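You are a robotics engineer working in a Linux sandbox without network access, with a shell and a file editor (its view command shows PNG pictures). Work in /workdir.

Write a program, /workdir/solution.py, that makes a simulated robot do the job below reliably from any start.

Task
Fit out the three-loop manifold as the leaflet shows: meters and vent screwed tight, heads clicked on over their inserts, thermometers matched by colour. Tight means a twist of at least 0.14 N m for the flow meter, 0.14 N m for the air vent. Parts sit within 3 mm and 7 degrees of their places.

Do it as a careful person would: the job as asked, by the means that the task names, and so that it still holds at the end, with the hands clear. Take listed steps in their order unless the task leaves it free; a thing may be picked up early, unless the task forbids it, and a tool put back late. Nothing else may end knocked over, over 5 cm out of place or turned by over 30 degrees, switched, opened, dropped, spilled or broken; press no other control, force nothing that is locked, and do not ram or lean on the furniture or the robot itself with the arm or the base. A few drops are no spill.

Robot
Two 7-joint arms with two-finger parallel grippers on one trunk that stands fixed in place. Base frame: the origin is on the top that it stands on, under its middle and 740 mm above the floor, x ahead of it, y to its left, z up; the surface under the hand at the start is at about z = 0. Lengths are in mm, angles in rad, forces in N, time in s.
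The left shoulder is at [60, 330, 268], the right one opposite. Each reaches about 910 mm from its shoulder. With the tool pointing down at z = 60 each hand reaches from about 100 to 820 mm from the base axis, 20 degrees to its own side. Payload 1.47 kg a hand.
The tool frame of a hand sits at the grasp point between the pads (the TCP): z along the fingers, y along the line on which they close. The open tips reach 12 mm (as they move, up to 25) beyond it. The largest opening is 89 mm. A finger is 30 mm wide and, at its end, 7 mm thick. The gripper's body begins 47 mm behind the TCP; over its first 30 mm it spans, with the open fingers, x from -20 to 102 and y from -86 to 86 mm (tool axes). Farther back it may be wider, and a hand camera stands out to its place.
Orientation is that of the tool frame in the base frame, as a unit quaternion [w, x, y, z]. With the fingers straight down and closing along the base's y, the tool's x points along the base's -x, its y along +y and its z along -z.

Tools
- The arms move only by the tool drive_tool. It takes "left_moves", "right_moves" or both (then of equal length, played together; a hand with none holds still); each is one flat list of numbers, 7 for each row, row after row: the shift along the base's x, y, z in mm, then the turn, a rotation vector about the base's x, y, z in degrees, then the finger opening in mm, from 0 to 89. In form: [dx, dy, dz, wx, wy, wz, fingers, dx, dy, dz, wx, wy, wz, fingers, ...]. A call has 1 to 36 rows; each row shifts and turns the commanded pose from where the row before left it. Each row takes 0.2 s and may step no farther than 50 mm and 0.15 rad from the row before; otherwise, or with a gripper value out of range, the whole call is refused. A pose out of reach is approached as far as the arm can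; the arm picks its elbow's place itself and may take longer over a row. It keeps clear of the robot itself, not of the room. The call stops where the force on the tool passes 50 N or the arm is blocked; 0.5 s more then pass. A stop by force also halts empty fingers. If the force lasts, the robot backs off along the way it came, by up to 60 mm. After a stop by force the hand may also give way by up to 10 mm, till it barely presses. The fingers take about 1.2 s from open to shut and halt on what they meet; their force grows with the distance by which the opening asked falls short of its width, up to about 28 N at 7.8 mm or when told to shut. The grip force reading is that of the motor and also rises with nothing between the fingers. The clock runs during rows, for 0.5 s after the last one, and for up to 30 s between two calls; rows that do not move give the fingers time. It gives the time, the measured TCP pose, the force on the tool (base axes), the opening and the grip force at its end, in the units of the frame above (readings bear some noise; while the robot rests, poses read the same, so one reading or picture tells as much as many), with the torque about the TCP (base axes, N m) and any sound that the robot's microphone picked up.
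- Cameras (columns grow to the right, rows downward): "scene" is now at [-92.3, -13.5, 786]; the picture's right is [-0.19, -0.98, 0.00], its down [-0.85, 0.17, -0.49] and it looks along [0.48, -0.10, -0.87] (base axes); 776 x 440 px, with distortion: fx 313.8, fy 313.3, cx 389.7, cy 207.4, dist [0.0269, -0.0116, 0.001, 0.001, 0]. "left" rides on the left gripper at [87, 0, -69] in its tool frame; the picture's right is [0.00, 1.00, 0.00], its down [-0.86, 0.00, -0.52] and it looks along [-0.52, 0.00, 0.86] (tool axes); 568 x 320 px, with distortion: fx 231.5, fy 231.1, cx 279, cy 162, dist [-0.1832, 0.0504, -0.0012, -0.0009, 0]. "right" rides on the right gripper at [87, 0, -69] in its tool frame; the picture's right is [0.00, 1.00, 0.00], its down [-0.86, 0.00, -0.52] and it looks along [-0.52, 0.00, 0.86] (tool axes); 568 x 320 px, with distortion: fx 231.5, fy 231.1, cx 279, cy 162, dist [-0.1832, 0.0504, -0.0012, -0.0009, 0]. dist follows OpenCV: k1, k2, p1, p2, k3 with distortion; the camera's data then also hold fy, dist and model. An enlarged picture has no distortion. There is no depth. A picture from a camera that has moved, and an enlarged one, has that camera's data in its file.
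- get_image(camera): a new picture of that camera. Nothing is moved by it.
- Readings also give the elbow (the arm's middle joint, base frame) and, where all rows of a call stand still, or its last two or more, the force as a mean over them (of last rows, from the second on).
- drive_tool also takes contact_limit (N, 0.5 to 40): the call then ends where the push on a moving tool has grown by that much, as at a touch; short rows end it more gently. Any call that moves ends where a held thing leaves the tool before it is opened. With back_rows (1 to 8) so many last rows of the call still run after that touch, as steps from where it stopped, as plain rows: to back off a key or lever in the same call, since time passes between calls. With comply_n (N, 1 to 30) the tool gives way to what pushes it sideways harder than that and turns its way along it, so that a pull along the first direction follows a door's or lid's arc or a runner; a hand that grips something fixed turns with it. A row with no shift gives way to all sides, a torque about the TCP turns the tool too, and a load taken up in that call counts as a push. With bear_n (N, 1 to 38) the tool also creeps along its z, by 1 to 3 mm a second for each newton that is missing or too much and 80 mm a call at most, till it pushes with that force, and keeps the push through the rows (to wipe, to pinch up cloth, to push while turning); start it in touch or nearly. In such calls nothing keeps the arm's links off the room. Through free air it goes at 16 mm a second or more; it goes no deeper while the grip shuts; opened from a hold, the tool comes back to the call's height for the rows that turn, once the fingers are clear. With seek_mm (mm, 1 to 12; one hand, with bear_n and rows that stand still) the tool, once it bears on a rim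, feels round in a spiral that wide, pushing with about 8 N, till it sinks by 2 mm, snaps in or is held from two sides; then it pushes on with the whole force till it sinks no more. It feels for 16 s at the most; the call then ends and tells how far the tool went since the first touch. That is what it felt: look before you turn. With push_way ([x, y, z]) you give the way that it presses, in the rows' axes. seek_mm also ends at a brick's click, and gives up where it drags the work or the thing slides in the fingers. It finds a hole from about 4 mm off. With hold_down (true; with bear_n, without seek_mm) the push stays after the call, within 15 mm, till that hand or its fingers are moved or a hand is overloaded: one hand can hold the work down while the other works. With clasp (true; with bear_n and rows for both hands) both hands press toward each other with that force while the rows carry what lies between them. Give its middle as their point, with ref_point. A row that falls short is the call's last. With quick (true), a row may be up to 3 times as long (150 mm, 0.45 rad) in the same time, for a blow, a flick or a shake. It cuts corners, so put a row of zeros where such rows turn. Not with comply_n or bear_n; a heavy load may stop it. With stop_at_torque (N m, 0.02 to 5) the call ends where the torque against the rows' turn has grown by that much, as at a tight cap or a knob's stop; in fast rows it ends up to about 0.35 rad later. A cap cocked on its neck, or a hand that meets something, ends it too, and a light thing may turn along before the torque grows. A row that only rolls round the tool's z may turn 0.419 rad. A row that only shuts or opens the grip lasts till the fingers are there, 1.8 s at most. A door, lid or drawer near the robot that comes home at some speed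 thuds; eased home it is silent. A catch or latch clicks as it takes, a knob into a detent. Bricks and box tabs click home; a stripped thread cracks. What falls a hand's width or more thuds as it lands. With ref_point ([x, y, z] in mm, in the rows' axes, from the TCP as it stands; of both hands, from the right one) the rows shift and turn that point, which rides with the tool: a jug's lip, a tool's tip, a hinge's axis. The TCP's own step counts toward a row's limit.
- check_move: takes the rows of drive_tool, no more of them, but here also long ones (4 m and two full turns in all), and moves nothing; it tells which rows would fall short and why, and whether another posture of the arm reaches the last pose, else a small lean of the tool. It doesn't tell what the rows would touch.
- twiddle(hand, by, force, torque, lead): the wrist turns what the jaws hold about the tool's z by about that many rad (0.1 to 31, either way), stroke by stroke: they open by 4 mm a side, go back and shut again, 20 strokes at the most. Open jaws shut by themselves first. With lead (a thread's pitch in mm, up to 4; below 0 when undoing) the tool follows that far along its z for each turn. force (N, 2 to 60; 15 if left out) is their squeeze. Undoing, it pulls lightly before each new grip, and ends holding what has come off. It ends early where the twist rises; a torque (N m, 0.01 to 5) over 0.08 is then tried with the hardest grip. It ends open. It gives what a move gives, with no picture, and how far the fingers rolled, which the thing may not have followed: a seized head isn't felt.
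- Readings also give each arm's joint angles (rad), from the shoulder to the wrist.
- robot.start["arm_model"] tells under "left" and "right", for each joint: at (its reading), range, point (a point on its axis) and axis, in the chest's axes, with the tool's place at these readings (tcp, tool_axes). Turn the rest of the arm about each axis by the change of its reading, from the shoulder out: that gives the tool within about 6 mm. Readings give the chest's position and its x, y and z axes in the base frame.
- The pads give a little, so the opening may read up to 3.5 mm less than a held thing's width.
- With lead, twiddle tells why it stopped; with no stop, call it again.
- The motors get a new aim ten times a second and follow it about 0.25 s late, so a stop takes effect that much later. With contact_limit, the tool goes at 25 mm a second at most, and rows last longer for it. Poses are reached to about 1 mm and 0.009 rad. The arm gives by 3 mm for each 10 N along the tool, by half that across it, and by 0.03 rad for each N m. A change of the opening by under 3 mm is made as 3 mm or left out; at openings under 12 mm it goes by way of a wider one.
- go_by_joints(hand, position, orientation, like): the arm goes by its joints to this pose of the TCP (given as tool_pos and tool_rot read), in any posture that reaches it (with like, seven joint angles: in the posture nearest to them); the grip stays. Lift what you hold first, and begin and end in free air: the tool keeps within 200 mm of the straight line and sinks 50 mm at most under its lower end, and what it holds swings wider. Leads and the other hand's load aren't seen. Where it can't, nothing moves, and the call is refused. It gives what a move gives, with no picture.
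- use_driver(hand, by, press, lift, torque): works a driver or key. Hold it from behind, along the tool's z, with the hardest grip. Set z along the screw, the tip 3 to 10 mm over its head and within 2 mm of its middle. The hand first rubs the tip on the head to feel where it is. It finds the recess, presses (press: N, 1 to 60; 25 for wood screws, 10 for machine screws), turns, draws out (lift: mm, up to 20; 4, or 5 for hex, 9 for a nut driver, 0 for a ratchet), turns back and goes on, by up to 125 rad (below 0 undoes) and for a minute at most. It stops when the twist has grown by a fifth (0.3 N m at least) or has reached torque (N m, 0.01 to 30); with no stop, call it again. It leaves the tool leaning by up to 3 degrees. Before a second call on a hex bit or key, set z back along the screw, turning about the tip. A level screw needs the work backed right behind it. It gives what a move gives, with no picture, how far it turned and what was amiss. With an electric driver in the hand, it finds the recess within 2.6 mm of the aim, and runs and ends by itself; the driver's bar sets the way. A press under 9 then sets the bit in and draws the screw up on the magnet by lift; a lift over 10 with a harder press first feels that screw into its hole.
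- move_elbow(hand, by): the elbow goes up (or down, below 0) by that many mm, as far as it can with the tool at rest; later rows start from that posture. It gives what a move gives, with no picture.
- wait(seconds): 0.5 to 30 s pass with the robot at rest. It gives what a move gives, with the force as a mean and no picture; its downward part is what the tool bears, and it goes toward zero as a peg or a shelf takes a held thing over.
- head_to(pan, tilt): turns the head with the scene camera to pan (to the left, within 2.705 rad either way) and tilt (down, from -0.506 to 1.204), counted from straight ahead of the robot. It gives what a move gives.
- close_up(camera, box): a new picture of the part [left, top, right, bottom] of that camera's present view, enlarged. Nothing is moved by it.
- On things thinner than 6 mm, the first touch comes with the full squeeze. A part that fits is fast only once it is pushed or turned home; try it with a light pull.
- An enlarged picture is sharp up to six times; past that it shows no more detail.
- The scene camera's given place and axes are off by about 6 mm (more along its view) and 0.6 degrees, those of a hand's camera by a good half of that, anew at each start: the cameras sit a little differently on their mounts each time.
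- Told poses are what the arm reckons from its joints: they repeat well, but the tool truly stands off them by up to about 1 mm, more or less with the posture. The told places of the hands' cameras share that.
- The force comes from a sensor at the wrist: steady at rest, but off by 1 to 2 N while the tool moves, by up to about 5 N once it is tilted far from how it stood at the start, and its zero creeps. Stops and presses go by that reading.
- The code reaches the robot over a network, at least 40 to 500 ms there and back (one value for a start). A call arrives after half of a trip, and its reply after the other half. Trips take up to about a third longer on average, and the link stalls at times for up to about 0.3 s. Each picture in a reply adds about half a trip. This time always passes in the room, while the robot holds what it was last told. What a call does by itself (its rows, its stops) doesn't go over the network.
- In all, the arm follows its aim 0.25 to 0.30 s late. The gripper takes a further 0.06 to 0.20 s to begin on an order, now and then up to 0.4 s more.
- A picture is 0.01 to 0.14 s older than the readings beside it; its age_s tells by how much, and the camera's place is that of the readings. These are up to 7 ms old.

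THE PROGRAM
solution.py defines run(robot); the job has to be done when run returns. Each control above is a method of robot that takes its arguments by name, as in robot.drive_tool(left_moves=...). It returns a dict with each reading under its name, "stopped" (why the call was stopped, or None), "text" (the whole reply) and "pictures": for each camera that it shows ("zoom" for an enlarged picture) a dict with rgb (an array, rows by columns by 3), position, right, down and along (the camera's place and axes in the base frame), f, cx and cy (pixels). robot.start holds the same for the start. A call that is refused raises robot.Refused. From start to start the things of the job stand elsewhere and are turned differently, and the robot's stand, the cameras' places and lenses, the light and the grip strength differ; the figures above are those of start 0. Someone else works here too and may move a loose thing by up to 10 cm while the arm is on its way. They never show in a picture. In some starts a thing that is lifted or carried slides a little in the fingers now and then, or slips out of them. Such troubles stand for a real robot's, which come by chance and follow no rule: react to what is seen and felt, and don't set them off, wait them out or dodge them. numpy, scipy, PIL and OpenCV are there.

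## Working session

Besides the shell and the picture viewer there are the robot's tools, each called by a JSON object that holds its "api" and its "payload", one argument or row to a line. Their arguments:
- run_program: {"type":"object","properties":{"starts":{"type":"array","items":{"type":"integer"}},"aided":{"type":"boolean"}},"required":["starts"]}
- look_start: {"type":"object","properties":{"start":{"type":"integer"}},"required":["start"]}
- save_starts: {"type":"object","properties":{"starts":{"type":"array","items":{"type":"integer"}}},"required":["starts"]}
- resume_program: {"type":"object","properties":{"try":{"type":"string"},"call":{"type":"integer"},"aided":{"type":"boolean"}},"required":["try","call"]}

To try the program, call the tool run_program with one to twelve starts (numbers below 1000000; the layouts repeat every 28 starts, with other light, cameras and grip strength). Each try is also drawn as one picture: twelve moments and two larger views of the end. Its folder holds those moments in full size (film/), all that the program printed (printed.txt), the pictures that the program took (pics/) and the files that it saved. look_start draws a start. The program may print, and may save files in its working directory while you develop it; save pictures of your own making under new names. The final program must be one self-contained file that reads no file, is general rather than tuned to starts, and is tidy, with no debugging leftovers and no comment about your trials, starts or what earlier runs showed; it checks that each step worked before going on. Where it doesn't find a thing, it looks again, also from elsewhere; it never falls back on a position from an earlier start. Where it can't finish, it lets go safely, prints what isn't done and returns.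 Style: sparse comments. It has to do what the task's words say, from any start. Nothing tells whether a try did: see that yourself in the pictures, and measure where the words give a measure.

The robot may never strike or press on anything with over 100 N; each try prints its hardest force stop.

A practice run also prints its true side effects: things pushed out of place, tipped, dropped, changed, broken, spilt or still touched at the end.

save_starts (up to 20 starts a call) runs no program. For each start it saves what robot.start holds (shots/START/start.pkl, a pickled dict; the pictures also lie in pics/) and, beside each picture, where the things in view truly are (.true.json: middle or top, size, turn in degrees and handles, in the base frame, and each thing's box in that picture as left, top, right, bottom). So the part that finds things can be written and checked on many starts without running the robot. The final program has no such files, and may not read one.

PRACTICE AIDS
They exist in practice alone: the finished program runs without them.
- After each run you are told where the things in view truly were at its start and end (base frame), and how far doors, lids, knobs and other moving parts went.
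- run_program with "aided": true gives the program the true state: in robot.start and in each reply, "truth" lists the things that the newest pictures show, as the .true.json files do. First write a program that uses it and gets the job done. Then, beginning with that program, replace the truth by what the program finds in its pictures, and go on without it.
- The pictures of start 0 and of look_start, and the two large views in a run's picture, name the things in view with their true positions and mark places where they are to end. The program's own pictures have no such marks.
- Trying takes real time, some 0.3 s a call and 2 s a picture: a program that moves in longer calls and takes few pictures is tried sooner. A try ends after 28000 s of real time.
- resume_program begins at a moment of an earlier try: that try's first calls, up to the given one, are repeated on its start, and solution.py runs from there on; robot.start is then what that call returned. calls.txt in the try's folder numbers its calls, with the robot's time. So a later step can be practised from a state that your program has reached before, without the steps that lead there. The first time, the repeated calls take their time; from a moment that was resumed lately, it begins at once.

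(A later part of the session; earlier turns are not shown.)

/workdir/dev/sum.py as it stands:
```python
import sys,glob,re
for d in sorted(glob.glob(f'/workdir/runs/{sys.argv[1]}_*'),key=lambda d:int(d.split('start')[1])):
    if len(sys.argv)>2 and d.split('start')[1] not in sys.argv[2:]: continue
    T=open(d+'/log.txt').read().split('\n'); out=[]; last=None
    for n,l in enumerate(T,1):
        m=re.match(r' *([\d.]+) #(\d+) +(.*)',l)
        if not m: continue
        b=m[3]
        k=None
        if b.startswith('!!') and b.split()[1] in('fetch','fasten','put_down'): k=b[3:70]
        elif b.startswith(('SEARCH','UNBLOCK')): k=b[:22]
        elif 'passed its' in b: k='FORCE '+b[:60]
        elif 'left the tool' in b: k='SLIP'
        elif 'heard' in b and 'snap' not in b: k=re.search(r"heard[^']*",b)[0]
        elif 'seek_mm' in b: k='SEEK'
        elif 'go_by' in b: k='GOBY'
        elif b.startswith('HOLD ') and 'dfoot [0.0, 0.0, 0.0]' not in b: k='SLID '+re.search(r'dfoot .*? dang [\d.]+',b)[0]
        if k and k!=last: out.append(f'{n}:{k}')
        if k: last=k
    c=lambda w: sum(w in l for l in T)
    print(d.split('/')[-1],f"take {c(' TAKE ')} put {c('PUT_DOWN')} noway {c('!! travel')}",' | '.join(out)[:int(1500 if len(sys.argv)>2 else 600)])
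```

{"api": "run_program", "payload": {
  "starts": [10,11,12,13,14,15,16,17,18,19,20,24],
  "aided": true
}}

```text
start 10: the program ran to its end; ended at 272 s after 317 calls; force stops 0; side effects: none; picture: runs/031_start10/film.png
truly, at the start (base frame, mm): valve insert middle [160.0, 69.0, 15.0], turned 10.0 degrees; valve insert middle [231.0, 71.0, 15.0], turned -15.0 degrees; valve insert middle [408.0, 85.0, 11.0], turned 73.0 degrees; blue thermometer middle [148.0, 172.0, 18.0], turned -138.0 degrees; red thermometer middle [303.0, 258.0, 13.0], turned -121.0 degrees; actuator head middle [355.0, -639.0, 20.0], turned 155.0 degrees; flow meter middle [157.0, -478.0, 14.0], turned -94.0 degrees; actuator head middle [255.0, -668.0, 20.0], turned 141.0 degrees; flow meter middle [241.0, -496.0, 14.0], turned -64.0 degrees; actuator head middle [43.0, -652.0, 20.0], turned -102.0 degrees; flow meter middle [335.0, -502.0, 14.0], turned -70.0 degrees; air vent middle [376.0, -448.0, 16.0], turned 42.0 degrees; manifold leaflet middle [570.0, -82.0, 133.0], turned -87.0 degrees; valve holder middle [301.0, 178.0, 12.0], turned -106.0 degrees; meter holder middle [260.0, -545.0, 12.0], turned -90.0 degrees; staple carton middle [520.0, 250.0, 35.0], turned -78.0 degrees
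truly, at the end (base frame, mm): valve insert middle [160.0, 69.0, 15.0], turned 10.0 degrees; valve insert middle [231.0, 71.0, 15.0], turned -15.0 degrees; valve insert middle [408.0, 85.0, 11.0], turned 73.0 degrees; blue thermometer middle [148.0, 172.0, 18.0], turned -138.0 degrees; red thermometer middle [303.0, 258.0, 13.0], turned -121.0 degrees; actuator head middle [355.0, -639.0, 20.0], turned 155.0 degrees; flow meter middle [286.0, -180.0, 120.0], turned 28.0 degrees; actuator head middle [255.0, -668.0, 20.0], turned 141.0 degrees; flow meter middle [241.0, -496.0, 14.0], turned -64.0 degrees; actuator head middle [43.0, -652.0, 20.0], turned -102.0 degrees; flow meter middle [335.0, -502.0, 14.0], turned -70.0 degrees; air vent middle [376.0, -448.0, 16.0], turned 42.0 degrees; manifold leaflet middle [570.0, -82.0, 133.0], turned -87.0 degrees; valve holder middle [301.0, 178.0, 12.0], turned -106.0 degrees; meter holder middle [260.0, -545.0, 12.0], turned -90.0 degrees
flow meter: no hand gets over its port
flow meter: no hand gets over its port
flow meter: no hand gets over its port
flow meter: no hand gets over its port
flow meter: no hand gets over its port
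flow meter: no hand gets over its port
flow meter: no hand gets over its port
flow meter: no hand gets over its port
flow meter: no hand gets over its port
flow meter: no hand gets over its port
flow meter: no hand gets over its port
flow meter: no hand gets over its port
flow meter: no hand gets over its port
flow meter: no hand gets over its port
flow meter: no hand gets over its port
flow meter: no hand gets over its port
Stopped: the flow meter could not be fitted
Not done: flow meter, flow meter, flow meter, air vent, valve insert, valve insert, valve insert, actuator head, actuator head, actuator head, red thermometer, blue thermometer
OFF [('flow meter', [0.2, -0.3, 4.5], 0)]
sim 203 real 403 cpu 88

start 11: the program ran to its end; ended at 1621 s after 790 calls; force stops 0; side effects: none; picture: runs/031_start11/film.png
truly, at the start (base frame, mm): valve insert middle [268.0, 385.0, 15.0], turned 70.0 degrees; valve insert middle [259.0, 452.0, 27.0], turned -90.0 degrees; valve insert middle [407.0, 432.0, 15.0], turned 51.0 degrees; blue thermometer middle [142.0, 485.0, 20.0], turned -87.0 degrees; red thermometer middle [292.0, 589.0, 18.0], turned -16.0 degrees; actuator head middle [378.0, -399.0, 20.0], turned 176.0 degrees; flow meter middle [160.0, -110.0, 14.0], turned 49.0 degrees; actuator head middle [262.0, -354.0, 20.0], turned 2.0 degrees; flow meter middle [314.0, -181.0, 14.0], turned -30.0 degrees; actuator head middle [187.0, -237.0, 20.0], turned 90.0 degrees; flow meter middle [332.0, -120.0, 45.0], turned -89.0 degrees; air vent middle [396.0, -282.0, 16.0], turned -158.0 degrees; manifold leaflet middle [638.0, 157.0, 133.0], turned -95.0 degrees; meter holder middle [304.0, -120.0, 12.0], turned -89.0 degrees
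truly, at the end (base frame, mm): valve insert middle [244.0, 105.0, 80.0], turned -122.0 degrees; valve insert middle [244.0, 40.0, 80.0], turned -82.0 degrees; blue thermometer middle [244.0, 242.0, 78.0], turned -56.0 degrees; red thermometer middle [336.0, 242.0, 98.0], turned 59.0 degrees; actuator head middle [244.0, 105.0, 91.0], turned 180.0 degrees; flow meter middle [336.0, 105.0, 115.0], turned -11.0 degrees; actuator head middle [244.0, 41.0, 92.0], turned -140.0 degrees; flow meter middle [336.0, 170.0, 115.0], turned 2.0 degrees; actuator head middle [244.0, 170.0, 91.0], turned 0.0 degrees; flow meter middle [336.0, 40.0, 115.0], turned -1.0 degrees; air vent middle [336.0, -23.0, 114.0], turned 4.0 degrees
air vent: the right hand was stopped on its way up
The manifold is fitted out.
sim 1621 real 1427 cpu 62

start 12: the program ran to its end; ended at 2116 s after 996 calls; force stops 0; side effects: none; picture: runs/031_start12/film.png
truly, at the start (base frame, mm): valve insert middle [305.0, 462.0, 27.0], turned -90.0 degrees; valve insert middle [382.0, 400.0, 15.0], turned -15.0 degrees; red thermometer middle [351.0, 581.0, 18.0], turned -7.0 degrees; actuator head middle [396.0, -268.0, 27.0], turned -51.0 degrees; flow meter middle [184.0, -140.0, 14.0], turned -87.0 degrees; actuator head middle [277.0, -268.0, 20.0], turned -158.0 degrees; flow meter middle [291.0, -114.0, 13.0], turned -3.0 degrees; actuator head middle [134.0, -228.0, 20.0], turned 71.0 degrees; flow meter middle [332.0, -167.0, 45.0], turned -88.0 degrees; air vent middle [377.0, -124.0, 16.0], turned -92.0 degrees; manifold leaflet middle [605.0, 99.0, 133.0], turned -88.0 degrees; valve holder middle [304.0, 498.0, 12.0], turned -90.0 degrees; staple carton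 middle [570.0, 600.0, 35.0], turned -78.0 degrees; meter holder middle [304.0, -168.0, 12.0], turned -88.0 degrees
truly, at the end (base frame, mm): valve insert middle [244.0, 105.0, 80.0], turned -33.0 degrees; valve insert middle [244.0, 40.0, 80.0], turned 129.0 degrees; blue thermometer middle [244.0, 242.0, 78.0], turned 124.0 degrees; red thermometer middle [336.0, 242.0, 98.0], turned -22.0 degrees; actuator head middle [244.0, 41.0, 91.0], turned -149.0 degrees; flow meter middle [336.0, 40.0, 115.0], turned 15.0 degrees; actuator head middle [244.0, 170.0, 91.0], turned -143.0 degrees; flow meter middle [336.0, 170.0, 115.0], turned -10.0 degrees; actuator head middle [244.0, 105.0, 91.0], turned -105.0 degrees; flow meter middle [336.0, 105.0, 115.0], turned 167.0 degrees; air vent middle [336.0, -23.0, 114.0], turned -12.0 degrees
air vent: it slipped out of the fingers
The manifold is fitted out.
sim 2116 real 1816 cpu 76

start 13: the program ran to its end; ended at 1685 s after 771 calls; force stops 0; side effects: none; picture: runs/031_start13/film.png
truly, at the start (base frame, mm): valve insert middle [176.0, 25.0, 15.0], turned -32.0 degrees; valve insert middle [254.0, 125.0, 27.0], turned -89.0 degrees; valve insert middle [354.0, 108.0, 15.0], turned -109.0 degrees; blue thermometer middle [98.0, 157.0, 18.0], turned -114.0 degrees; red thermometer middle [213.0, 251.0, 20.0], turned 6.0 degrees; actuator head middle [334.0, -684.0, 20.0], turned -10.0 degrees; flow meter middle [99.0, -581.0, 14.0], turned 71.0 degrees; actuator head middle [246.0, -713.0, 20.0], turned 162.0 degrees; flow meter middle [153.0, -631.0, 13.0], turned 1.0 degrees; actuator head middle [119.0, -704.0, 20.0], turned 108.0 degrees; flow meter middle [261.0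, -462.0, 14.0], turned -140.0 degrees; air vent middle [256.0, -608.0, 16.0], turned -152.0 degrees; manifold leaflet middle [593.0, -174.0, 133.0], turned -87.0 degrees; valve holder middle [253.0, 161.0, 12.0], turned -89.0 degrees; staple carton middle [520.0, 250.0, 35.0], turned -78.0 degrees; meter holder middle [261.0, -535.0, 12.0], turned -88.0 degrees
truly, at the end (base frame, mm): valve insert middle [194.0, -245.0, 80.0], turned -90.0 degrees; blue thermometer middle [194.0, -108.0, 78.0], turned -20.0 degrees; red thermometer middle [286.0, -108.0, 98.0], turned 132.0 degrees; actuator head middle [194.0, -310.0, 91.0], turned -75.0 degrees; flow meter middle [286.0, -310.0, 115.0], turned -16.0 degrees; actuator head middle [195.0, -245.0, 91.0], turned 92.0 degrees; flow meter middle [286.0, -180.0, 115.0], turned -62.0 degrees; actuator head middle [194.0, -180.0, 91.0], turned 119.0 degrees; flow meter middle [286.0, -245.0, 115.0], turned -13.0 degrees; air vent middle [286.0, -373.0, 114.0], turned 42.0 degrees
flow meter: the right arm has no free way
flow meter: the right hand was stopped on its way up
The manifold is fitted out.
sim 1684 real 1481 cpu 67

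start 14: the program ran to its end; ended at 2216 s after 976 calls; force stops 1, the hardest at 50 N; side effects: none; picture: runs/031_start14/film.png
truly, at the start (base frame, mm): valve insert middle [211.0, 68.0, 15.0], turned 79.0 degrees; valve insert middle [269.0, 74.0, 15.0], turned -156.0 degrees; valve insert middle [361.0, 89.0, 15.0], turned 177.0 degrees; blue thermometer middle [262.0, 231.0, 22.0], turned -91.0 degrees; red thermometer middle [427.0, 195.0, 20.0], turned -87.0 degrees; actuator head middle [332.0, -601.0, 20.0], turned -104.0 degrees; flow meter middle [144.0, -535.0, 14.0], turned 137.0 degrees; actuator head middle [223.0, -727.0, 20.0], turned -128.0 degrees; flow meter middle [266.0, -439.0, 45.0], turned -100.0 degrees; actuator head middle [105.0, -636.0, 20.0], turned 48.0 degrees; flow meter middle [310.0, -494.0, 14.0], turned -108.0 degrees; air vent middle [354.0, -406.0, 16.0], turned -124.0 degrees; manifold leaflet middle [564.0, -73.0, 133.0], turned -90.0 degrees; valve holder middle [311.0, 200.0, 12.0], turned -91.0 degrees; staple carton middle [570.0, 300.0, 35.0], turned -78.0 degrees
truly, at the end (base frame, mm): valve insert middle [244.0, -129.0, 80.0], turned -118.0 degrees; blue thermometer middle [244.0, -58.0, 78.0], turned -160.0 degrees; red thermometer middle [336.0, -58.0, 98.0], turned 116.0 degrees; actuator head middle [244.0, -129.0, 91.0], turned 15.0 degrees; flow meter middle [336.0, -130.0, 115.0], turned 4.0 degrees; actuator head middle [244.0, -195.0, 91.0], turned 91.0 degrees; flow meter middle [336.0, -260.0, 115.0], turned -89.0 degrees; actuator head middle [244.0, -260.0, 91.0], turned -75.0 degrees; flow meter middle [336.0, -195.0, 115.0], turned -62.0 degrees; air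 vent middle [336.0, -323.0, 114.0], turned -72.0 degrees
actuator head: the right arm has no free way
The manifold is fitted out.
sim 2216 real 1902 cpu 87

start 15: the program ran to its end; ended at 2856 s after 1265 calls; force stops 0; side effects: none; picture: runs/031_start15/film.png
truly, at the start (base frame, mm): valve insert middle [126.0, 456.0, 15.0], turned -29.0 degrees; valve insert middle [190.0, 391.0, 15.0], turned 68.0 degrees; valve insert middle [297.0, 474.0, 15.0], turned -65.0 degrees; blue thermometer middle [69.0, 533.0, 18.0], turned -65.0 degrees; red thermometer middle [240.0, 605.0, 21.0], turned 107.0 degrees; actuator head middle [383.0, -389.0, 20.0], turned 81.0 degrees; flow meter middle [143.0, -211.0, 14.0], turned 103.0 degrees; actuator head middle [292.0, -247.0, 20.0], turned -160.0 degrees; flow meter middle [227.0, -141.0, 45.0], turned -87.0 degrees; actuator head middle [265.0, -323.0, 20.0], turned -145.0 degrees; flow meter middle [245.0, -102.0, 14.0], turned -96.0 degrees; air vent middle [350.0, -134.0, 44.0], turned -87.0 degrees; manifold leaflet middle [601.0, 212.0, 133.0], turned -77.0 degrees; meter holder middle [259.0, -139.0, 12.0], turned -87.0 degrees
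truly, at the end (base frame, mm): valve insert middle [376.0, 426.0, 11.0], turned -45.0 degrees; valve insert middle [244.0, 170.0, 80.0], turned 23.0 degrees; valve insert middle [244.0, 105.0, 80.0], turned 28.0 degrees; blue thermometer middle [69.0, 533.0, 18.0], turned -65.0 degrees; red thermometer middle [240.0, 605.0, 21.0], turned 107.0 degrees; actuator head middle [383.0, -389.0, 20.0], turned 81.0 degrees; flow meter middle [336.0, 170.0, 115.0], turned -13.0 degrees; actuator head middle [292.0, -247.0, 20.0], turned -160.0 degrees; flow meter middle [336.0, 40.0, 115.0], turned 3.0 degrees; actuator head middle [265.0, -323.0, 20.0], turned -145.0 degrees; flow meter middle [336.0, 105.0, 115.0], turned -3.0 degrees; air vent middle [336.0, -23.0, 114.0], turned 142.0 degrees
valve insert: the fingers shut to 0 mm, not on the part as planned
Stopped: the valve insert could not be fitted
Not done: valve insert, actuator head, actuator head, actuator head, red thermometer, blue thermometer
sim 2855 real 2459 cpu 100

start 16: the program ran to its end; ended at 1379 s after 673 calls; force stops 0; side effects: none; picture: runs/031_start16/film.png
truly, at the start (base frame, mm): valve insert middle [290.0, 464.0, 27.0], turned -90.0 degrees; valve insert middle [326.0, 419.0, 15.0], turned 165.0 degrees; blue thermometer middle [231.0, 611.0, 18.0], turned -139.0 degrees; red thermometer middle [323.0, 586.0, 18.0], turned 6.0 degrees; actuator head middle [402.0, -302.0, 20.0], turned -59.0 degrees; flow meter middle [162.0, -118.0, 14.0], turned -175.0 degrees; actuator head middle [288.0, -310.0, 27.0], turned -69.0 degrees; flow meter middle [223.0, -131.0, 14.0], turned 36.0 degrees; actuator head middle [113.0, -233.0, 20.0], turned -101.0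 degrees; flow meter middle [273.0, -130.0, 14.0], turned 53.0 degrees; air vent middle [401.0, -122.0, 16.0], turned -77.0 degrees; manifold leaflet middle [523.0, 167.0, 133.0], turned -87.0 degrees; valve holder middle [290.0, 500.0, 12.0], turned -90.0 degrees; staple carton middle [570.0, 600.0, 35.0], turned -78.0 degrees; meter holder middle [323.0, -185.0, 12.0], turned -85.0 degrees
truly, at the end (base frame, mm): valve insert middle [244.0, 170.0, 80.0], turned 108.0 degrees; valve insert middle [449.0, 398.0, 12.0], turned 135.0 degrees; valve insert middle [244.0, 105.0, 80.0], turned -31.0 degrees; blue thermometer middle [231.0, 611.0, 18.0], turned -139.0 degrees; red thermometer middle [323.0, 586.0, 18.0], turned 6.0 degrees; actuator head middle [402.0, -302.0, 20.0], turned -59.0 degrees; flow meter middle [336.0, 170.0, 115.0], turned -94.0 degrees; actuator head middle [288.0, -310.0, 27.0], turned -69.0 degrees; flow meter middle [336.0, 40.0, 115.0], turned 179.0 degrees; actuator head middle [113.0, -233.0, 20.0], turned -101.0 degrees; flow meter middle [336.0, 105.0, 115.0], turned 50.0 degrees; air vent middle [336.0, -23.0, 114.0], turned -75.0 degrees
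valve insert: it slipped out of the fingers
valve insert: it slipped out of the fingers
valve insert: it cannot be gripped
valve insert: no valve insert is to be found
valve insert: it cannot be gripped
Stopped: the valve insert could not be fitted
Not done: valve insert, actuator head, actuator head, actuator head, red thermometer, blue thermometer
sim 1379 real 1137 cpu 57

start 17: the program ran to its end; ended at 1868 s after 911 calls; force stops 0; side effects: none; picture: runs/031_start17/film.png
truly, at the start (base frame, mm): valve insert middle [287.0, 363.0, 15.0], turned 41.0 degrees; valve insert middle [409.0, 446.0, 15.0], turned 50.0 degrees; blue thermometer middle [228.0, 549.0, 20.0], turned -176.0 degrees; red thermometer middle [424.0, 542.0, 18.0], turned 57.0 degrees; actuator head middle [385.0, -338.0, 20.0], turned 155.0 degrees; flow meter middle [207.0, -143.0, 14.0], turned 80.0 degrees; actuator head middle [307.0, -423.0, 20.0], turned 94.0 degrees; flow meter middle [268.0, -190.0, 45.0], turned -79.0 degrees; actuator head middle [240.0, -315.0, 20.0], turned -69.0 degrees; flow meter middle [327.0, -179.0, 45.0], turned -79.0 degrees; air vent middle [359.0, -125.0, 28.0], turned 24.0 degrees; manifold leaflet middle [541.0, 17.0, 133.0], turned -89.0 degrees; valve holder middle [290.0, 450.0, 12.0], turned -90.0 degrees; staple carton middle [570.0, 550.0, 35.0], turned -78.0 degrees; meter holder middle [299.0, -184.0, 12.0], turned -79.0 degrees
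truly, at the end (base frame, mm): valve insert middle [244.0, 55.0, 80.0], turned 147.0 degrees; valve insert middle [244.0, -10.0, 80.0], turned 91.0 degrees; blue thermometer middle [244.0, 192.0, 78.0], turned -26.0 degrees; red thermometer middle [336.0, 192.0, 98.0], turned -103.0 degrees; actuator head middle [244.0, 55.0, 91.0], turned -136.0 degrees; flow meter middle [336.0, -10.0, 115.0], turned -63.0 degrees; actuator head middle [244.0, 121.0, 92.0], turned -105.0 degrees; flow meter middle [336.0, 55.0, 115.0], turned 156.0 degrees; actuator head middle [244.0, -10.0, 91.0], turned 120.0 degrees; flow meter middle [336.0, 120.0, 115.0], turned -68.0 degrees; air vent middle [336.0, -73.0, 114.0], turned -46.0 degrees
flow meter: the left hand was stopped on its way up
The manifold is fitted out.
OFF [('actuator head', [0.6, 1.7, 1.0], 3)]
sim 1868 real 1623 cpu 75

start 18: the program ran to its end; ended at 1955 s after 965 calls; force stops 0; side effects: none; picture: runs/031_start18/film.png
truly, at the start (base frame, mm): valve insert middle [195.0, 123.0, 15.0], turned 93.0 degrees; valve insert middle [272.0, 101.0, 15.0], turned 150.0 degrees; valve insert middle [360.0, 80.0, 15.0], turned -35.0 degrees; blue thermometer middle [279.0, 332.0, 18.0], turned 61.0 degrees; red thermometer middle [409.0, 208.0, 20.0], turned 93.0 degrees; actuator head middle [335.0, -652.0, 20.0], turned -169.0 degrees; actuator head middle [394.0, -584.0, 20.0], turned -179.0 degrees; flow meter middle [243.0, -388.0, 17.0], turned -59.0 degrees; actuator head middle [177.0, -552.0, 20.0], turned -128.0 degrees; flow meter middle [328.0, -407.0, 13.0], turned -16.0 degrees; air vent middle [373.0, -397.0, 17.0], turned -160.0 degrees; manifold leaflet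 middle [580.0, -103.0, 133.0], turned -88.0 degrees; meter holder middle [283.0, -489.0, 12.0], turned -93.0 degrees; valve holder middle [290.0, 200.0, 12.0], turned -90.0 degrees
truly, at the end (base frame, mm): valve insert middle [244.0, -130.0, 80.0], turned 78.0 degrees; valve insert middle [245.0, -260.0, 80.0], turned 120.0 degrees; blue thermometer middle [279.0, 332.0, 18.0], turned 61.0 degrees; red thermometer middle [409.0, 208.0, 20.0], turned 93.0 degrees; actuator head middle [245.0, -129.0, 92.0], turned 120.0 degrees; flow meter middle [336.0, -130.0, 115.0], turned 110.0 degrees; actuator head middle [244.0, -195.0, 91.0], turned 90.0 degrees; flow meter middle [336.0, -260.0, 115.0], turned -67.0 degrees; actuator head middle [244.0, -260.0, 91.0], turned -75.0 degrees; flow meter middle [336.0, -195.0, 115.0], turned 70.0 degrees; air vent middle [336.0, -323.0, 114.0], turned -52.0 degrees
valve insert: the fingers shut to 0 mm, not on the part as planned
solution.py:2164: RuntimeWarning: invalid value encountered in arccos
  _tl = lambda R: f"tilt {np.degrees(np.arccos(-R[2, 2])):.0f}"
red thermometer: the fingers met something on their way down
red thermometer: the fingers met something on their way down
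red thermometer: the fingers met something on their way down
red thermometer: the fingers met something on their way down
red thermometer: the fingers met something on their way down
red thermometer: the fingers met something on their way down
red thermometer: the fingers met something on their way down
red thermometer: the fingers met something on their way down
red thermometer: the fingers met something on their way down
red thermometer: the fingers met something on their way down
red thermometer: the fingers met something on their way down
red thermometer: the fingers met something on their way down
red thermometer: the fingers met something on their way down
red thermometer: the fingers met something on their way down
red thermometer: the fingers met something on their way down
red thermometer: the fingers met something on their way down
Stopped: the red thermometer could not be fitted
Not done: red thermometer, blue thermometer
sim 1955 real 1693 cpu 76

start 19: the program ran to its end; ended at 1900 s after 933 calls; force stops 2, the hardest at 78 N; side effects: none; picture: runs/031_start19/film.png
truly, at the start (base frame, mm): valve insert middle [199.0, 14.0, 15.0], turned 116.0 degrees; valve insert middle [222.0, 64.0, 15.0], turned -151.0 degrees; valve insert middle [237.0, -117.0, 27.0], turned -176.0 degrees; blue thermometer middle [127.0, 185.0, 22.0], turned -81.0 degrees; red thermometer middle [342.0, 181.0, 18.0], turned 164.0 degrees; actuator head middle [257.0, -707.0, 20.0], turned -66.0 degrees; flow meter middle [75.0, -522.0, 14.0], turned 120.0 degrees; actuator head middle [358.0, -622.0, 27.0], turned -67.0 degrees; flow meter middle [220.0, -484.0, 14.0], turned -138.0 degrees; actuator head middle [55.0, -619.0, 20.0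], turned 97.0 degrees; flow meter middle [284.0, -595.0, 14.0], turned -81.0 degrees; air vent middle [333.0, -498.0, 16.0], turned -170.0 degrees; manifold leaflet middle [505.0, -143.0, 133.0], turned -94.0 degrees; staple carton middle [520.0, 250.0, 35.0], turned -78.0 degrees; meter holder middle [260.0, -545.0, 12.0], turned -90.0 degrees; valve holder middle [181.0, 163.0, 12.0], turned -81.0 degrees
truly, at the end (base frame, mm): blue thermometer middle [194.0, -108.0, 78.0], turned -15.0 degrees; red thermometer middle [286.0, -108.0, 98.0], turned 87.0 degrees; actuator head middle [194.0, -180.0, 91.0], turned 149.0 degrees; flow meter middle [286.0, -180.0, 115.0], turned 150.0 degrees; actuator head middle [195.0, -310.0, 92.0], turned -7.0 degrees; flow meter middle [286.0, -245.0, 115.0], turned -76.0 degrees; actuator head middle [194.0, -245.0, 91.0], turned 79.0 degrees; flow meter middle [286.0, -310.0, 115.0], turned -40.0 degrees; air vent middle [286.0, -373.0, 114.0], turned 121.0 degrees
flow meter: no hand gets over its port
flow meter: no hand gets over its port
The manifold is fitted out.
OFF [('actuator head', [1.9, -0.5, 1.0], 3)]
sim 1900 real 1675 cpu 80

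start 20: the program ran to its end; ended at 1731 s after 850 calls; force stops 0; side effects: none; picture: runs/031_start20/film.png
truly, at the start (base frame, mm): valve insert middle [128.0, 41.0, 15.0], turned 14.0 degrees; valve insert middle [208.0, -2.0, 15.0], turned 29.0 degrees; valve insert middle [294.0, -6.0, 15.0], turned -43.0 degrees; blue thermometer middle [247.0, 149.0, 22.0], turned -89.0 degrees; red thermometer middle [327.0, 151.0, 22.0], turned -89.0 degrees; actuator head middle [356.0, -633.0, 20.0], turned 9.0 degrees; flow meter middle [100.0, -497.0, 14.0], turned -45.0 degrees; actuator head middle [272.0, -662.0, 20.0], turned 146.0 degrees; flow meter middle [257.0, -487.0, 13.0], turned -18.0 degrees; actuator head middle [47.0, -612.0, 20.0], turned 83.0 degrees; flow meter middle [316.0, -476.0, 14.0], turned -46.0 degrees; air vent middle [351.0, -545.0, 44.0], turned -90.0 degrees; meter holder middle [260.0, -545.0, 12.0], turned -90.0 degrees; manifold leaflet middle [497.0, -228.0, 133.0], turned -95.0 degrees; valve holder middle [297.0, 120.0, 12.0], turned -89.0 degrees
truly, at the end (base frame, mm): valve insert middle [194.0, -245.0, 80.0], turned -31.0 degrees; valve insert middle [195.0, -310.0, 80.0], turned -115.0 degrees; blue thermometer middle [194.0, -108.0, 78.0], turned -104.0 degrees; red thermometer middle [286.0, -108.0, 98.0], turned -147.0 degrees; actuator head middle [195.0, -310.0, 92.0], turned -26.0 degrees; flow meter middle [286.0, -310.0, 115.0], turned 140.0 degrees; actuator head middle [194.0, -180.0, 91.0], turned 119.0 degrees; flow meter middle [286.0, -245.0, 115.0], turned -78.0 degrees; actuator head middle [195.0, -245.0, 92.0], turned 101.0 degrees; flow meter middle [286.0,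 -180.0, 115.0], turned 23.0 degrees; air vent middle [286.0, -373.0, 114.0], turned -131.0 degrees
flow meter: the right arm has no free way
flow meter: the right arm fell short
flow meter: the left arm has no free way
The manifold is fitted out.
sim 1730 real 1604 cpu 112

start 24: the program ran to its end; ended at 2035 s after 980 calls; force stops 0; side effects: none; picture: runs/031_start24/film.png
truly, at the start (base frame, mm): valve insert middle [223.0, 412.0, 15.0], turned -177.0 degrees; valve insert middle [290.0, 464.0, 27.0], turned -90.0 degrees; valve insert middle [403.0, 513.0, 15.0], turned -71.0 degrees; blue thermometer middle [117.0, 556.0, 18.0], turned -100.0 degrees; red thermometer middle [254.0, 632.0, 18.0], turned 78.0 degrees; actuator head middle [380.0, -275.0, 20.0], turned 100.0 degrees; flow meter middle [172.0, -104.0, 13.0], turned -21.0 degrees; actuator head middle [292.0, -296.0, 20.0], turned 0.0 degrees; flow meter middle [269.0, -180.0, 13.0], turned -134.0 degrees; actuator head middle [172.0, -338.0, 20.0], turned -63.0 degrees; flow meter middle [303.0, -131.0, 45.0], turned -80.0 degrees; air vent middle [348.0, -73.0, 28.0], turned 87.0 degrees; pipe coil middle [590.0, -300.0, 24.0], turned -90.0 degrees; meter holder middle [275.0, -136.0, 12.0], turned -80.0 degrees
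truly, at the end (base frame, mm): valve insert middle [244.0, 170.0, 80.0], turned 89.0 degrees; valve insert middle [244.0, 40.0, 80.0], turned -37.0 degrees; valve insert middle [244.0, 105.0, 80.0], turned -67.0 degrees; blue thermometer middle [244.0, 242.0, 78.0], turned 41.0 degrees; red thermometer middle [336.0, 242.0, 98.0], turned 131.0 degrees; actuator head middle [244.0, 170.0, 91.0], turned -120.0 degrees; flow meter middle [336.0, 170.0, 115.0], turned 62.0 degrees; actuator head middle [244.0, 106.0, 92.0], turned -105.0 degrees; flow meter middle [336.0, 40.0, 115.0], turned -101.0 degrees; actuator head middle [244.0, 40.0, 91.0], turned -165.0 degrees; flow meter middle [336.0, 105.0, 115.0], turned 172.0 degrees; air vent middle [336.0, -23.0, 114.0], turned 26.0 degrees
air vent: the fingers shut to 28 mm, not on the part as planned
actuator head: the right arm cannot come down at [ 178. -347.   37.]
actuator head: the right arm cannot come down at [ 180. -351.   33.]
actuator head: the right arm cannot come down at [ 180. -340.   40.]
actuator head: the right arm cannot come down at [ 180. -353.   35.]
actuator head: the right arm cannot come down at [ 182. -356.   32.]
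The manifold is fitted out.
OFF [('actuator head', [-1.0, 1.9, 1.0], 3)]
sim 2035 real 1810 cpu 98
```

```bash
cd /workdir && python3 dev/sum.py 031 && grep -n "FASTEN" -A14 runs/031_start10/log.txt | head -50 | cut -c1-330
```

```text
031_start10 take 1 put 0 noway 65 107:fasten no hand gets over its port
031_start11 take 13 put 0 noway 0 64:SLID dfoot [-1.0, 0.4, 1.3] dang 1.9 | 209:SLIP | 211:fetch the right hand was stopped on its way up | 215:SEARCH air vent
031_start12 take 17 put 4 noway 1 301:SLIP | 305:fetch it slipped out of the fingers | 308:SEARCH air vent | 388:SLID dfoot [0.3, 0.9, 1.1] dang 0.2 | 474:SLID dfoot [1.0, 0.9, 0.8] dang 0.3 | 590:SLID dfoot [-1.1, -2.1, -1.7] dang 1.2
031_start13 take 14 put 0 noway 1 59:fetch the right arm has no free way | 182:SLIP | 184:fetch the right hand was stopped on its way up | 187:SEARCH flow meter | 264:SLID dfoot [0.3, -0.5, -1.4] dang 2.2 | 401:SLID dfoot [-0.6, -0.8, 1.2] dang 0.4
031_start14 take 18 put 5 noway 4 332:SLID dfoot [-1.3, 0.6, 0.5] dang 0.3 | 618:fetch the right arm has no free way | 637:SLID dfoot [-0.2, -0.2, 1.7] dang 1.6 | 646:SEEK | 658:FORCE drive r [-0.8, -0.6, -2.0, 0.0, 0.0, 0.0]  -> [243.3, -259.8
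031_start15 take 39 put 32 noway 0 317:fetch the fingers shut to 0 mm, not on the part as planned
031_start16 take 8 put 1 noway 2 67:SLID dfoot [-0.6, 0.9, 1.0] dang 3.0 | 120:SLID dfoot [-0.4, 0.4, 1.5] dang 0.7 | 223:SLID dfoot [-0.2, 0.7, 1.5] dang 1.1 | 364:SLIP | 368:fetch it slipped out of the fingers | 371:SEARCH valve insert | 394:SLIP | 397:put_down it slipped out of the fingers | 398:fetch it slipped out of the fingers | 401:SEARCH valve insert | 442:UNBLOCK  | 444:fetch it cannot be gripped | 450:SEARCH valve insert | 531:fetch no valve insert is to be found | 534:SEARCH valve insert | 547:UNBLOCK  | 549:fetch it cannot be gripped
031_start17 take 15 put 2 noway 0 190:SLIP | 192:fetch the left hand was stopped on its way up | 196:SEARCH flow meter | 299:SLID dfoot [-0.5, 1.2, -3.9] dang 2.7 | 494:SLID dfoot [-0.2, -2.0, -0.7] dang 2.3 | 637:SEEK | 672:SLID dfoot [-0.5, -1.2, 0.8] dang 0.0
031_start18 take 28 put 1 noway 0 291:fetch the fingers shut to 0 mm, not on the part as planned | 495:GOBY | 595:fetch the fingers met something on their way down
031_start19 take 15 put 3 noway 13 128:GOBY | 138:FORCE drive r [74.0, 25.1, 96.9, 17.4, 13.9, 0.8]  -> [367.1, -492 | 139:FORCE !! travel right the right arm did not get there: stopped in  | 140:FORCE !! hover the right arm did not get there: stopped in row 8 ( | 143:FORCE drive r [77.3, 75.7, -15.2, 31.0, 31.9, 0.4]  -> [367.4, -49 | 144:FORCE !! travel right the right arm did not get there: stopped in  | 145:FORCE !! hover the right arm did not get there: stopped in row 7 ( | 175:fasten no hand gets over its port | 270:SLID dfoot [-1.1, 1.2, -0.4] dang 0.0 | 457:SEARCH valve insert
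031_start20 take 18 put 3 noway 3 61:fetch the right arm has no free way | 181:fetch the right arm fell short | 225:fetch the left arm has no free way | 720:SLID dfoot [-0.6, -0.8, 4.0] dang 0.6
031_start24 take 20 put 2 noway 0 16:GOBY | 194:SLID dfoot [-1.3, 1.1, 0.8] dang 0.4 | 272:fetch the fingers shut to 28 mm, not on the part as planned | 293:SLID dfoot [-0.1, -0.7, -2.3] dang 2.1 | 302:SEEK | 572:fetch the right arm cannot come down at [ 178. -347.   37.] | 591:fetch the right arm cannot come down at [ 180. -351.   33.] | 608:fetch the right arm cannot come down at [ 180. -340.   40.] | 625:fetch the right arm cannot come down at [ 180. -353.   35.] | 642:fetch the right arm cannot come down at [ 182. -356.   32.] | 755:SEEK
81: 187.3 #116 FASTEN flow meter
82- 189.0 #117     drive r [0.0, 0.0, 0.0, 0.0, 0.0, 0.0]  -> [296.8, -161.2, 173.8] gap 0.0 F [-0.4, -0.1, -0.1] 
83- 189.0 #117 HOVER right [286.0, -180.0, 122.0] tilt 0
84- 189.0 #118   check right hand would fall short: row 10, 11, 12, 13, 14, 15, 16, 17, 18, 19, 20, 21, 22, 23 (row 10: joint 7 at its end (1 is at the shoulder); short by 30.0 mm and 0.105 rad; another posture of the arm reaches the last pose)
85- 189.0 #119   check right hand would fall short: row 10, 11, 12, 13, 14, 15, 16, 17, 18, 19, 20, 21, 22, 23 (row 10: joint 7 at its end (1 is at the shoulder); short by 39.0 mm and 0.122 rad; another posture of the arm reaches the last pose)
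86- 189.0 #120   check right hand would fall short: row 12, 13 (row 12: joint 5, 6 at its end (1 is at the shoulder); short by 35.0 mm and 0.209 rad; another posture of the arm reaches the last pose)
87- 189.0 #120 !! travel right the right arm has no free way from [-1.881, -0.841, 2.417, 1.656, -3.06, -1.653, 2.555] to [0.542, -0.684, 0.042, 2.735, 0.03, 1.09, 0.56] [286.0, -180.0, 192.0]
88- 189.0 #120 !! hover the right arm has no free way
89- 189.0 #120 HOVER right [286.0, -180.0, 122.0] tilt 0
90- 189.0 #121   check right hand would fall short: row 10, 11, 12, 13, 14, 15, 16, 17, 18, 19, 20, 21 (row 10: joint 7 at its end (1 is at the shoulder); short by 30.0 mm and 0.105 rad; another posture of the arm reaches the last pose)
91- 189.0 #122   check right hand would fall short: row 10, 11, 12, 13, 14, 15, 16, 17, 18, 19, 20, 21, 22 (row 10: joint 7 at its end (1 is at the shoulder); short by 39.0 mm and 0.122 rad; another posture of the arm reaches the last pose)
92- 189.0 #123   check right hand would fall short: row 12, 13 (row 12: joint 5, 6 at its end (1 is at the shoulder); short by 35.0 mm and 0.209 rad; another posture of the arm reaches the last pose)
93- 189.0 #123 !! travel right the right arm has no free way from [-1.881, -0.841, 2.417, 1.656, -3.06, -1.653, 2.555] to [0.566, -0.683, 0.02, 2.735, 0.014, 1.09, 0.051] [286.0, -180.0, 192.0]
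94- 189.0 #123 !! hover the right arm has no free way
95- 189.0 #123 HOVER right [286.0, -180.0, 122.0] tilt 0
--
109: 189.0 #129 FASTEN flow meter
110- 189.0 #129 HOVER right [286.0, -180.0, 122.0] tilt 0
111- 189.0 #130   check right hand would fall short: row 10, 11, 12, 13, 14, 15, 16, 17, 18, 19, 20, 21, 22, 23, 24, 25, 26, 27, 28, 29, 30, 31, 32, 33, 34, 35, 36 (row 10: joint 7 at its end (1 is at the shoulder); short by 30.0 mm and 0.105 rad; another posture of the arm reaches the last pose)
112- 189.0 #131   check right hand would fall short: row 10, 11, 12, 13, 14, 15, 16, 17, 18, 19, 20, 21, 22, 23, 24, 25, 26, 27, 28, 29, 30, 31, 32, 33, 34, 35, 36 (row 10: joint 7 at its end (1 is at the shoulder); short by 39.0 mm and 0.122 rad; another posture of the arm reaches the last pose)
113- 189.0 #132   check right hand would fall short: row 7, 8, 9, 10, 11, 12, 13, 14, 15, 16, 17, 18, 19, 20, 21, 22, 23, 24, 25, 26 (row 7: joint 7 at its end (1 is at the shoulder); short by 31.0 mm and 0.14 rad; another posture of the arm reaches the last pose)
114- 189.0 #132 !! travel right the right arm has no free way from [-1.881, -0.841, 2.417, 1.656, -3.06, -1.653, 2.555] to [0.493, -0.685, 0.087, 2.735, 0.062, 1.091, 1.579] [286.0, -180.0, 192.0]
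115- 189.0 #132 !! hover the right arm has no free way
116- 189.0 #132 HOVER right [286.0, -180.0, 122.0] tilt 0
117- 189.0 #133   check right hand would fall short: row 10, 11, 12, 13, 14, 15, 16, 17, 18, 19, 20, 21 (row 10: joint 7 at its end (1 is at the shoulder); short by 30.0 mm and 0.105 rad; another posture of the arm reaches the last pose)
118- 189.0 #134   check right hand would fall short: row 10, 11, 12, 13, 14, 15, 16, 17, 18, 19, 20, 21, 22 (row 10: joint 7 at its end (1 is at the shoulder); short by 39.0 mm and 0.122 rad; another posture of the arm reaches the last pose)
119- 189.0 #135   check right hand would fall short: row 12, 13 (row 12: joint 5, 6 at its end (1 is at the shoulder); short by 35.0 mm and 0.209 rad; another posture of the arm reaches the last pose)
120- 189.0 #135 !! travel right the right arm has no free way from [-1.881, -0.841, 2.417, 1.656, -3.06, -1.653, 2.555] to [0.614, -0.683, -0.025, 2.735, -0.018, 1.09, -0.968] [286.0, -180.0, 192.0]
121- 189.0 #135 !! hover the right arm has no free way
122- 189.0 #135 HOVER right [286.0, -180.0, 122.0] tilt 0
123- 189.0 #136   check right hand would fall short: row 10, 11, 12, 13, 14, 15, 16, 17, 18, 19, 20, 21, 22, 23, 24, 25, 26, 27, 28, 29, 30, 31, 32, 33, 34, 35, 36 (row 10: joint 7 at its end (1 is at the shoulder); short by 30.0 mm and 0.105 rad; another posture of the arm reaches the last pose)
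--
136: 189.0 #141 FASTEN flow meter
137- 189.0 #141 HOVER right [286.0, -180.0, 122.0] tilt 0
138- 189.0 #142   check right hand would fall short: row 10, 11, 12, 13, 14, 15, 16, 17, 18, 19, 20, 21, 22, 23, 24, 25, 26, 27, 28, 29, 30, 31, 32, 33, 34, 35, 36 (row 10: joint 7 at its end (1 is at the shoulder); short by 30.0 mm and 0.105 rad; another posture of the arm reaches the last pose)
139- 189.0 #143   check right hand would fall short: row 10, 11, 12, 13, 14, 15, 16, 17, 18, 19, 20, 21, 22, 23, 24, 25, 26, 27, 28, 29, 30, 31, 32, 33, 34, 35, 36 (row 10: joint 7 at its end (1 is at the shoulder); short by 39.0 mm and 0.122 rad; another posture of the arm reaches the last pose)
140- 189.0 #144   check right hand would fall short: row 7, 8, 9, 10, 11, 12, 13, 14, 15, 16, 17, 18, 19, 20, 21, 22, 23, 24, 25, 26, 27, 28 (row 7: joint 7 at its end (1 is at the shoulder); short by 31.0 mm and 0.14 rad; another posture of the arm reaches the last pose)
141- 189.0 #144 !! travel right the right arm has no free way from [-1.881, -0.841, 2.417, 1.656, -3.06, -1.653, 2.555] to [0.22, -0.722, 0.337, 2.729, 0.245, 1.118, 2.462] [286.0, -180.0, 192.0]
142- 189.0 #144 !! hover the right arm has no free way
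143- 189.0 #144 HOVER right [286.0, -180.0, 122.0] tilt 0
144- 189.0 #145   check right hand would fall short: row 12, 13, 14 (row 12: joint 5, 6 at its end (1 is at the shoulder); short by 35.0 mm and 0.209 rad; another posture of the arm reaches the last pose)
145- 189.0 #146   check right hand would fall short: row 10, 11, 12, 13, 14, 15, 16, 17, 18, 19, 20, 21, 22, 23, 24 (row 10: joint 7 at its end (1 is at the shoulder); short by 30.0 mm and 0.105 rad; another posture of the arm reaches the last pose)
146- 189.0 #147   check right hand would fall short: row 10, 11, 12, 13, 14, 15, 16, 17, 18, 19, 20, 21, 22, 23, 24 (row 10: joint 7 at its end (1 is at the shoulder); short by 39.0 mm and 0.122 rad; another posture of the arm reaches the last pose)
147- 189.0 #147 !! travel right the right arm has no free way from [-1.881, -0.841, 2.417, 1.656, -3.06, -1.653, 2.555] to [0.604, -0.683, -0.016, 2.735, -0.011, 1.09, -2.021] [286.0, -180.0, 192.0]
148- 189.0 #147 !! hover the right arm has no free way
149- 202.6 #148     drive l [0.0, 0.0, 0.0, 0.0, 0.0, 0.0]  -> [39.8, 729.8, 358.2] gap 0.0 F [0.1, 0.2, -0.5] 
150- 202.6 #148 HOVER left [286.0, -180.0, 122.0] tilt 0
--
164: 202.6 #154 FASTEN flow meter
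165- 202.6 #154 HOVER left [286.0, -180.0, 122.0] tilt 0
```

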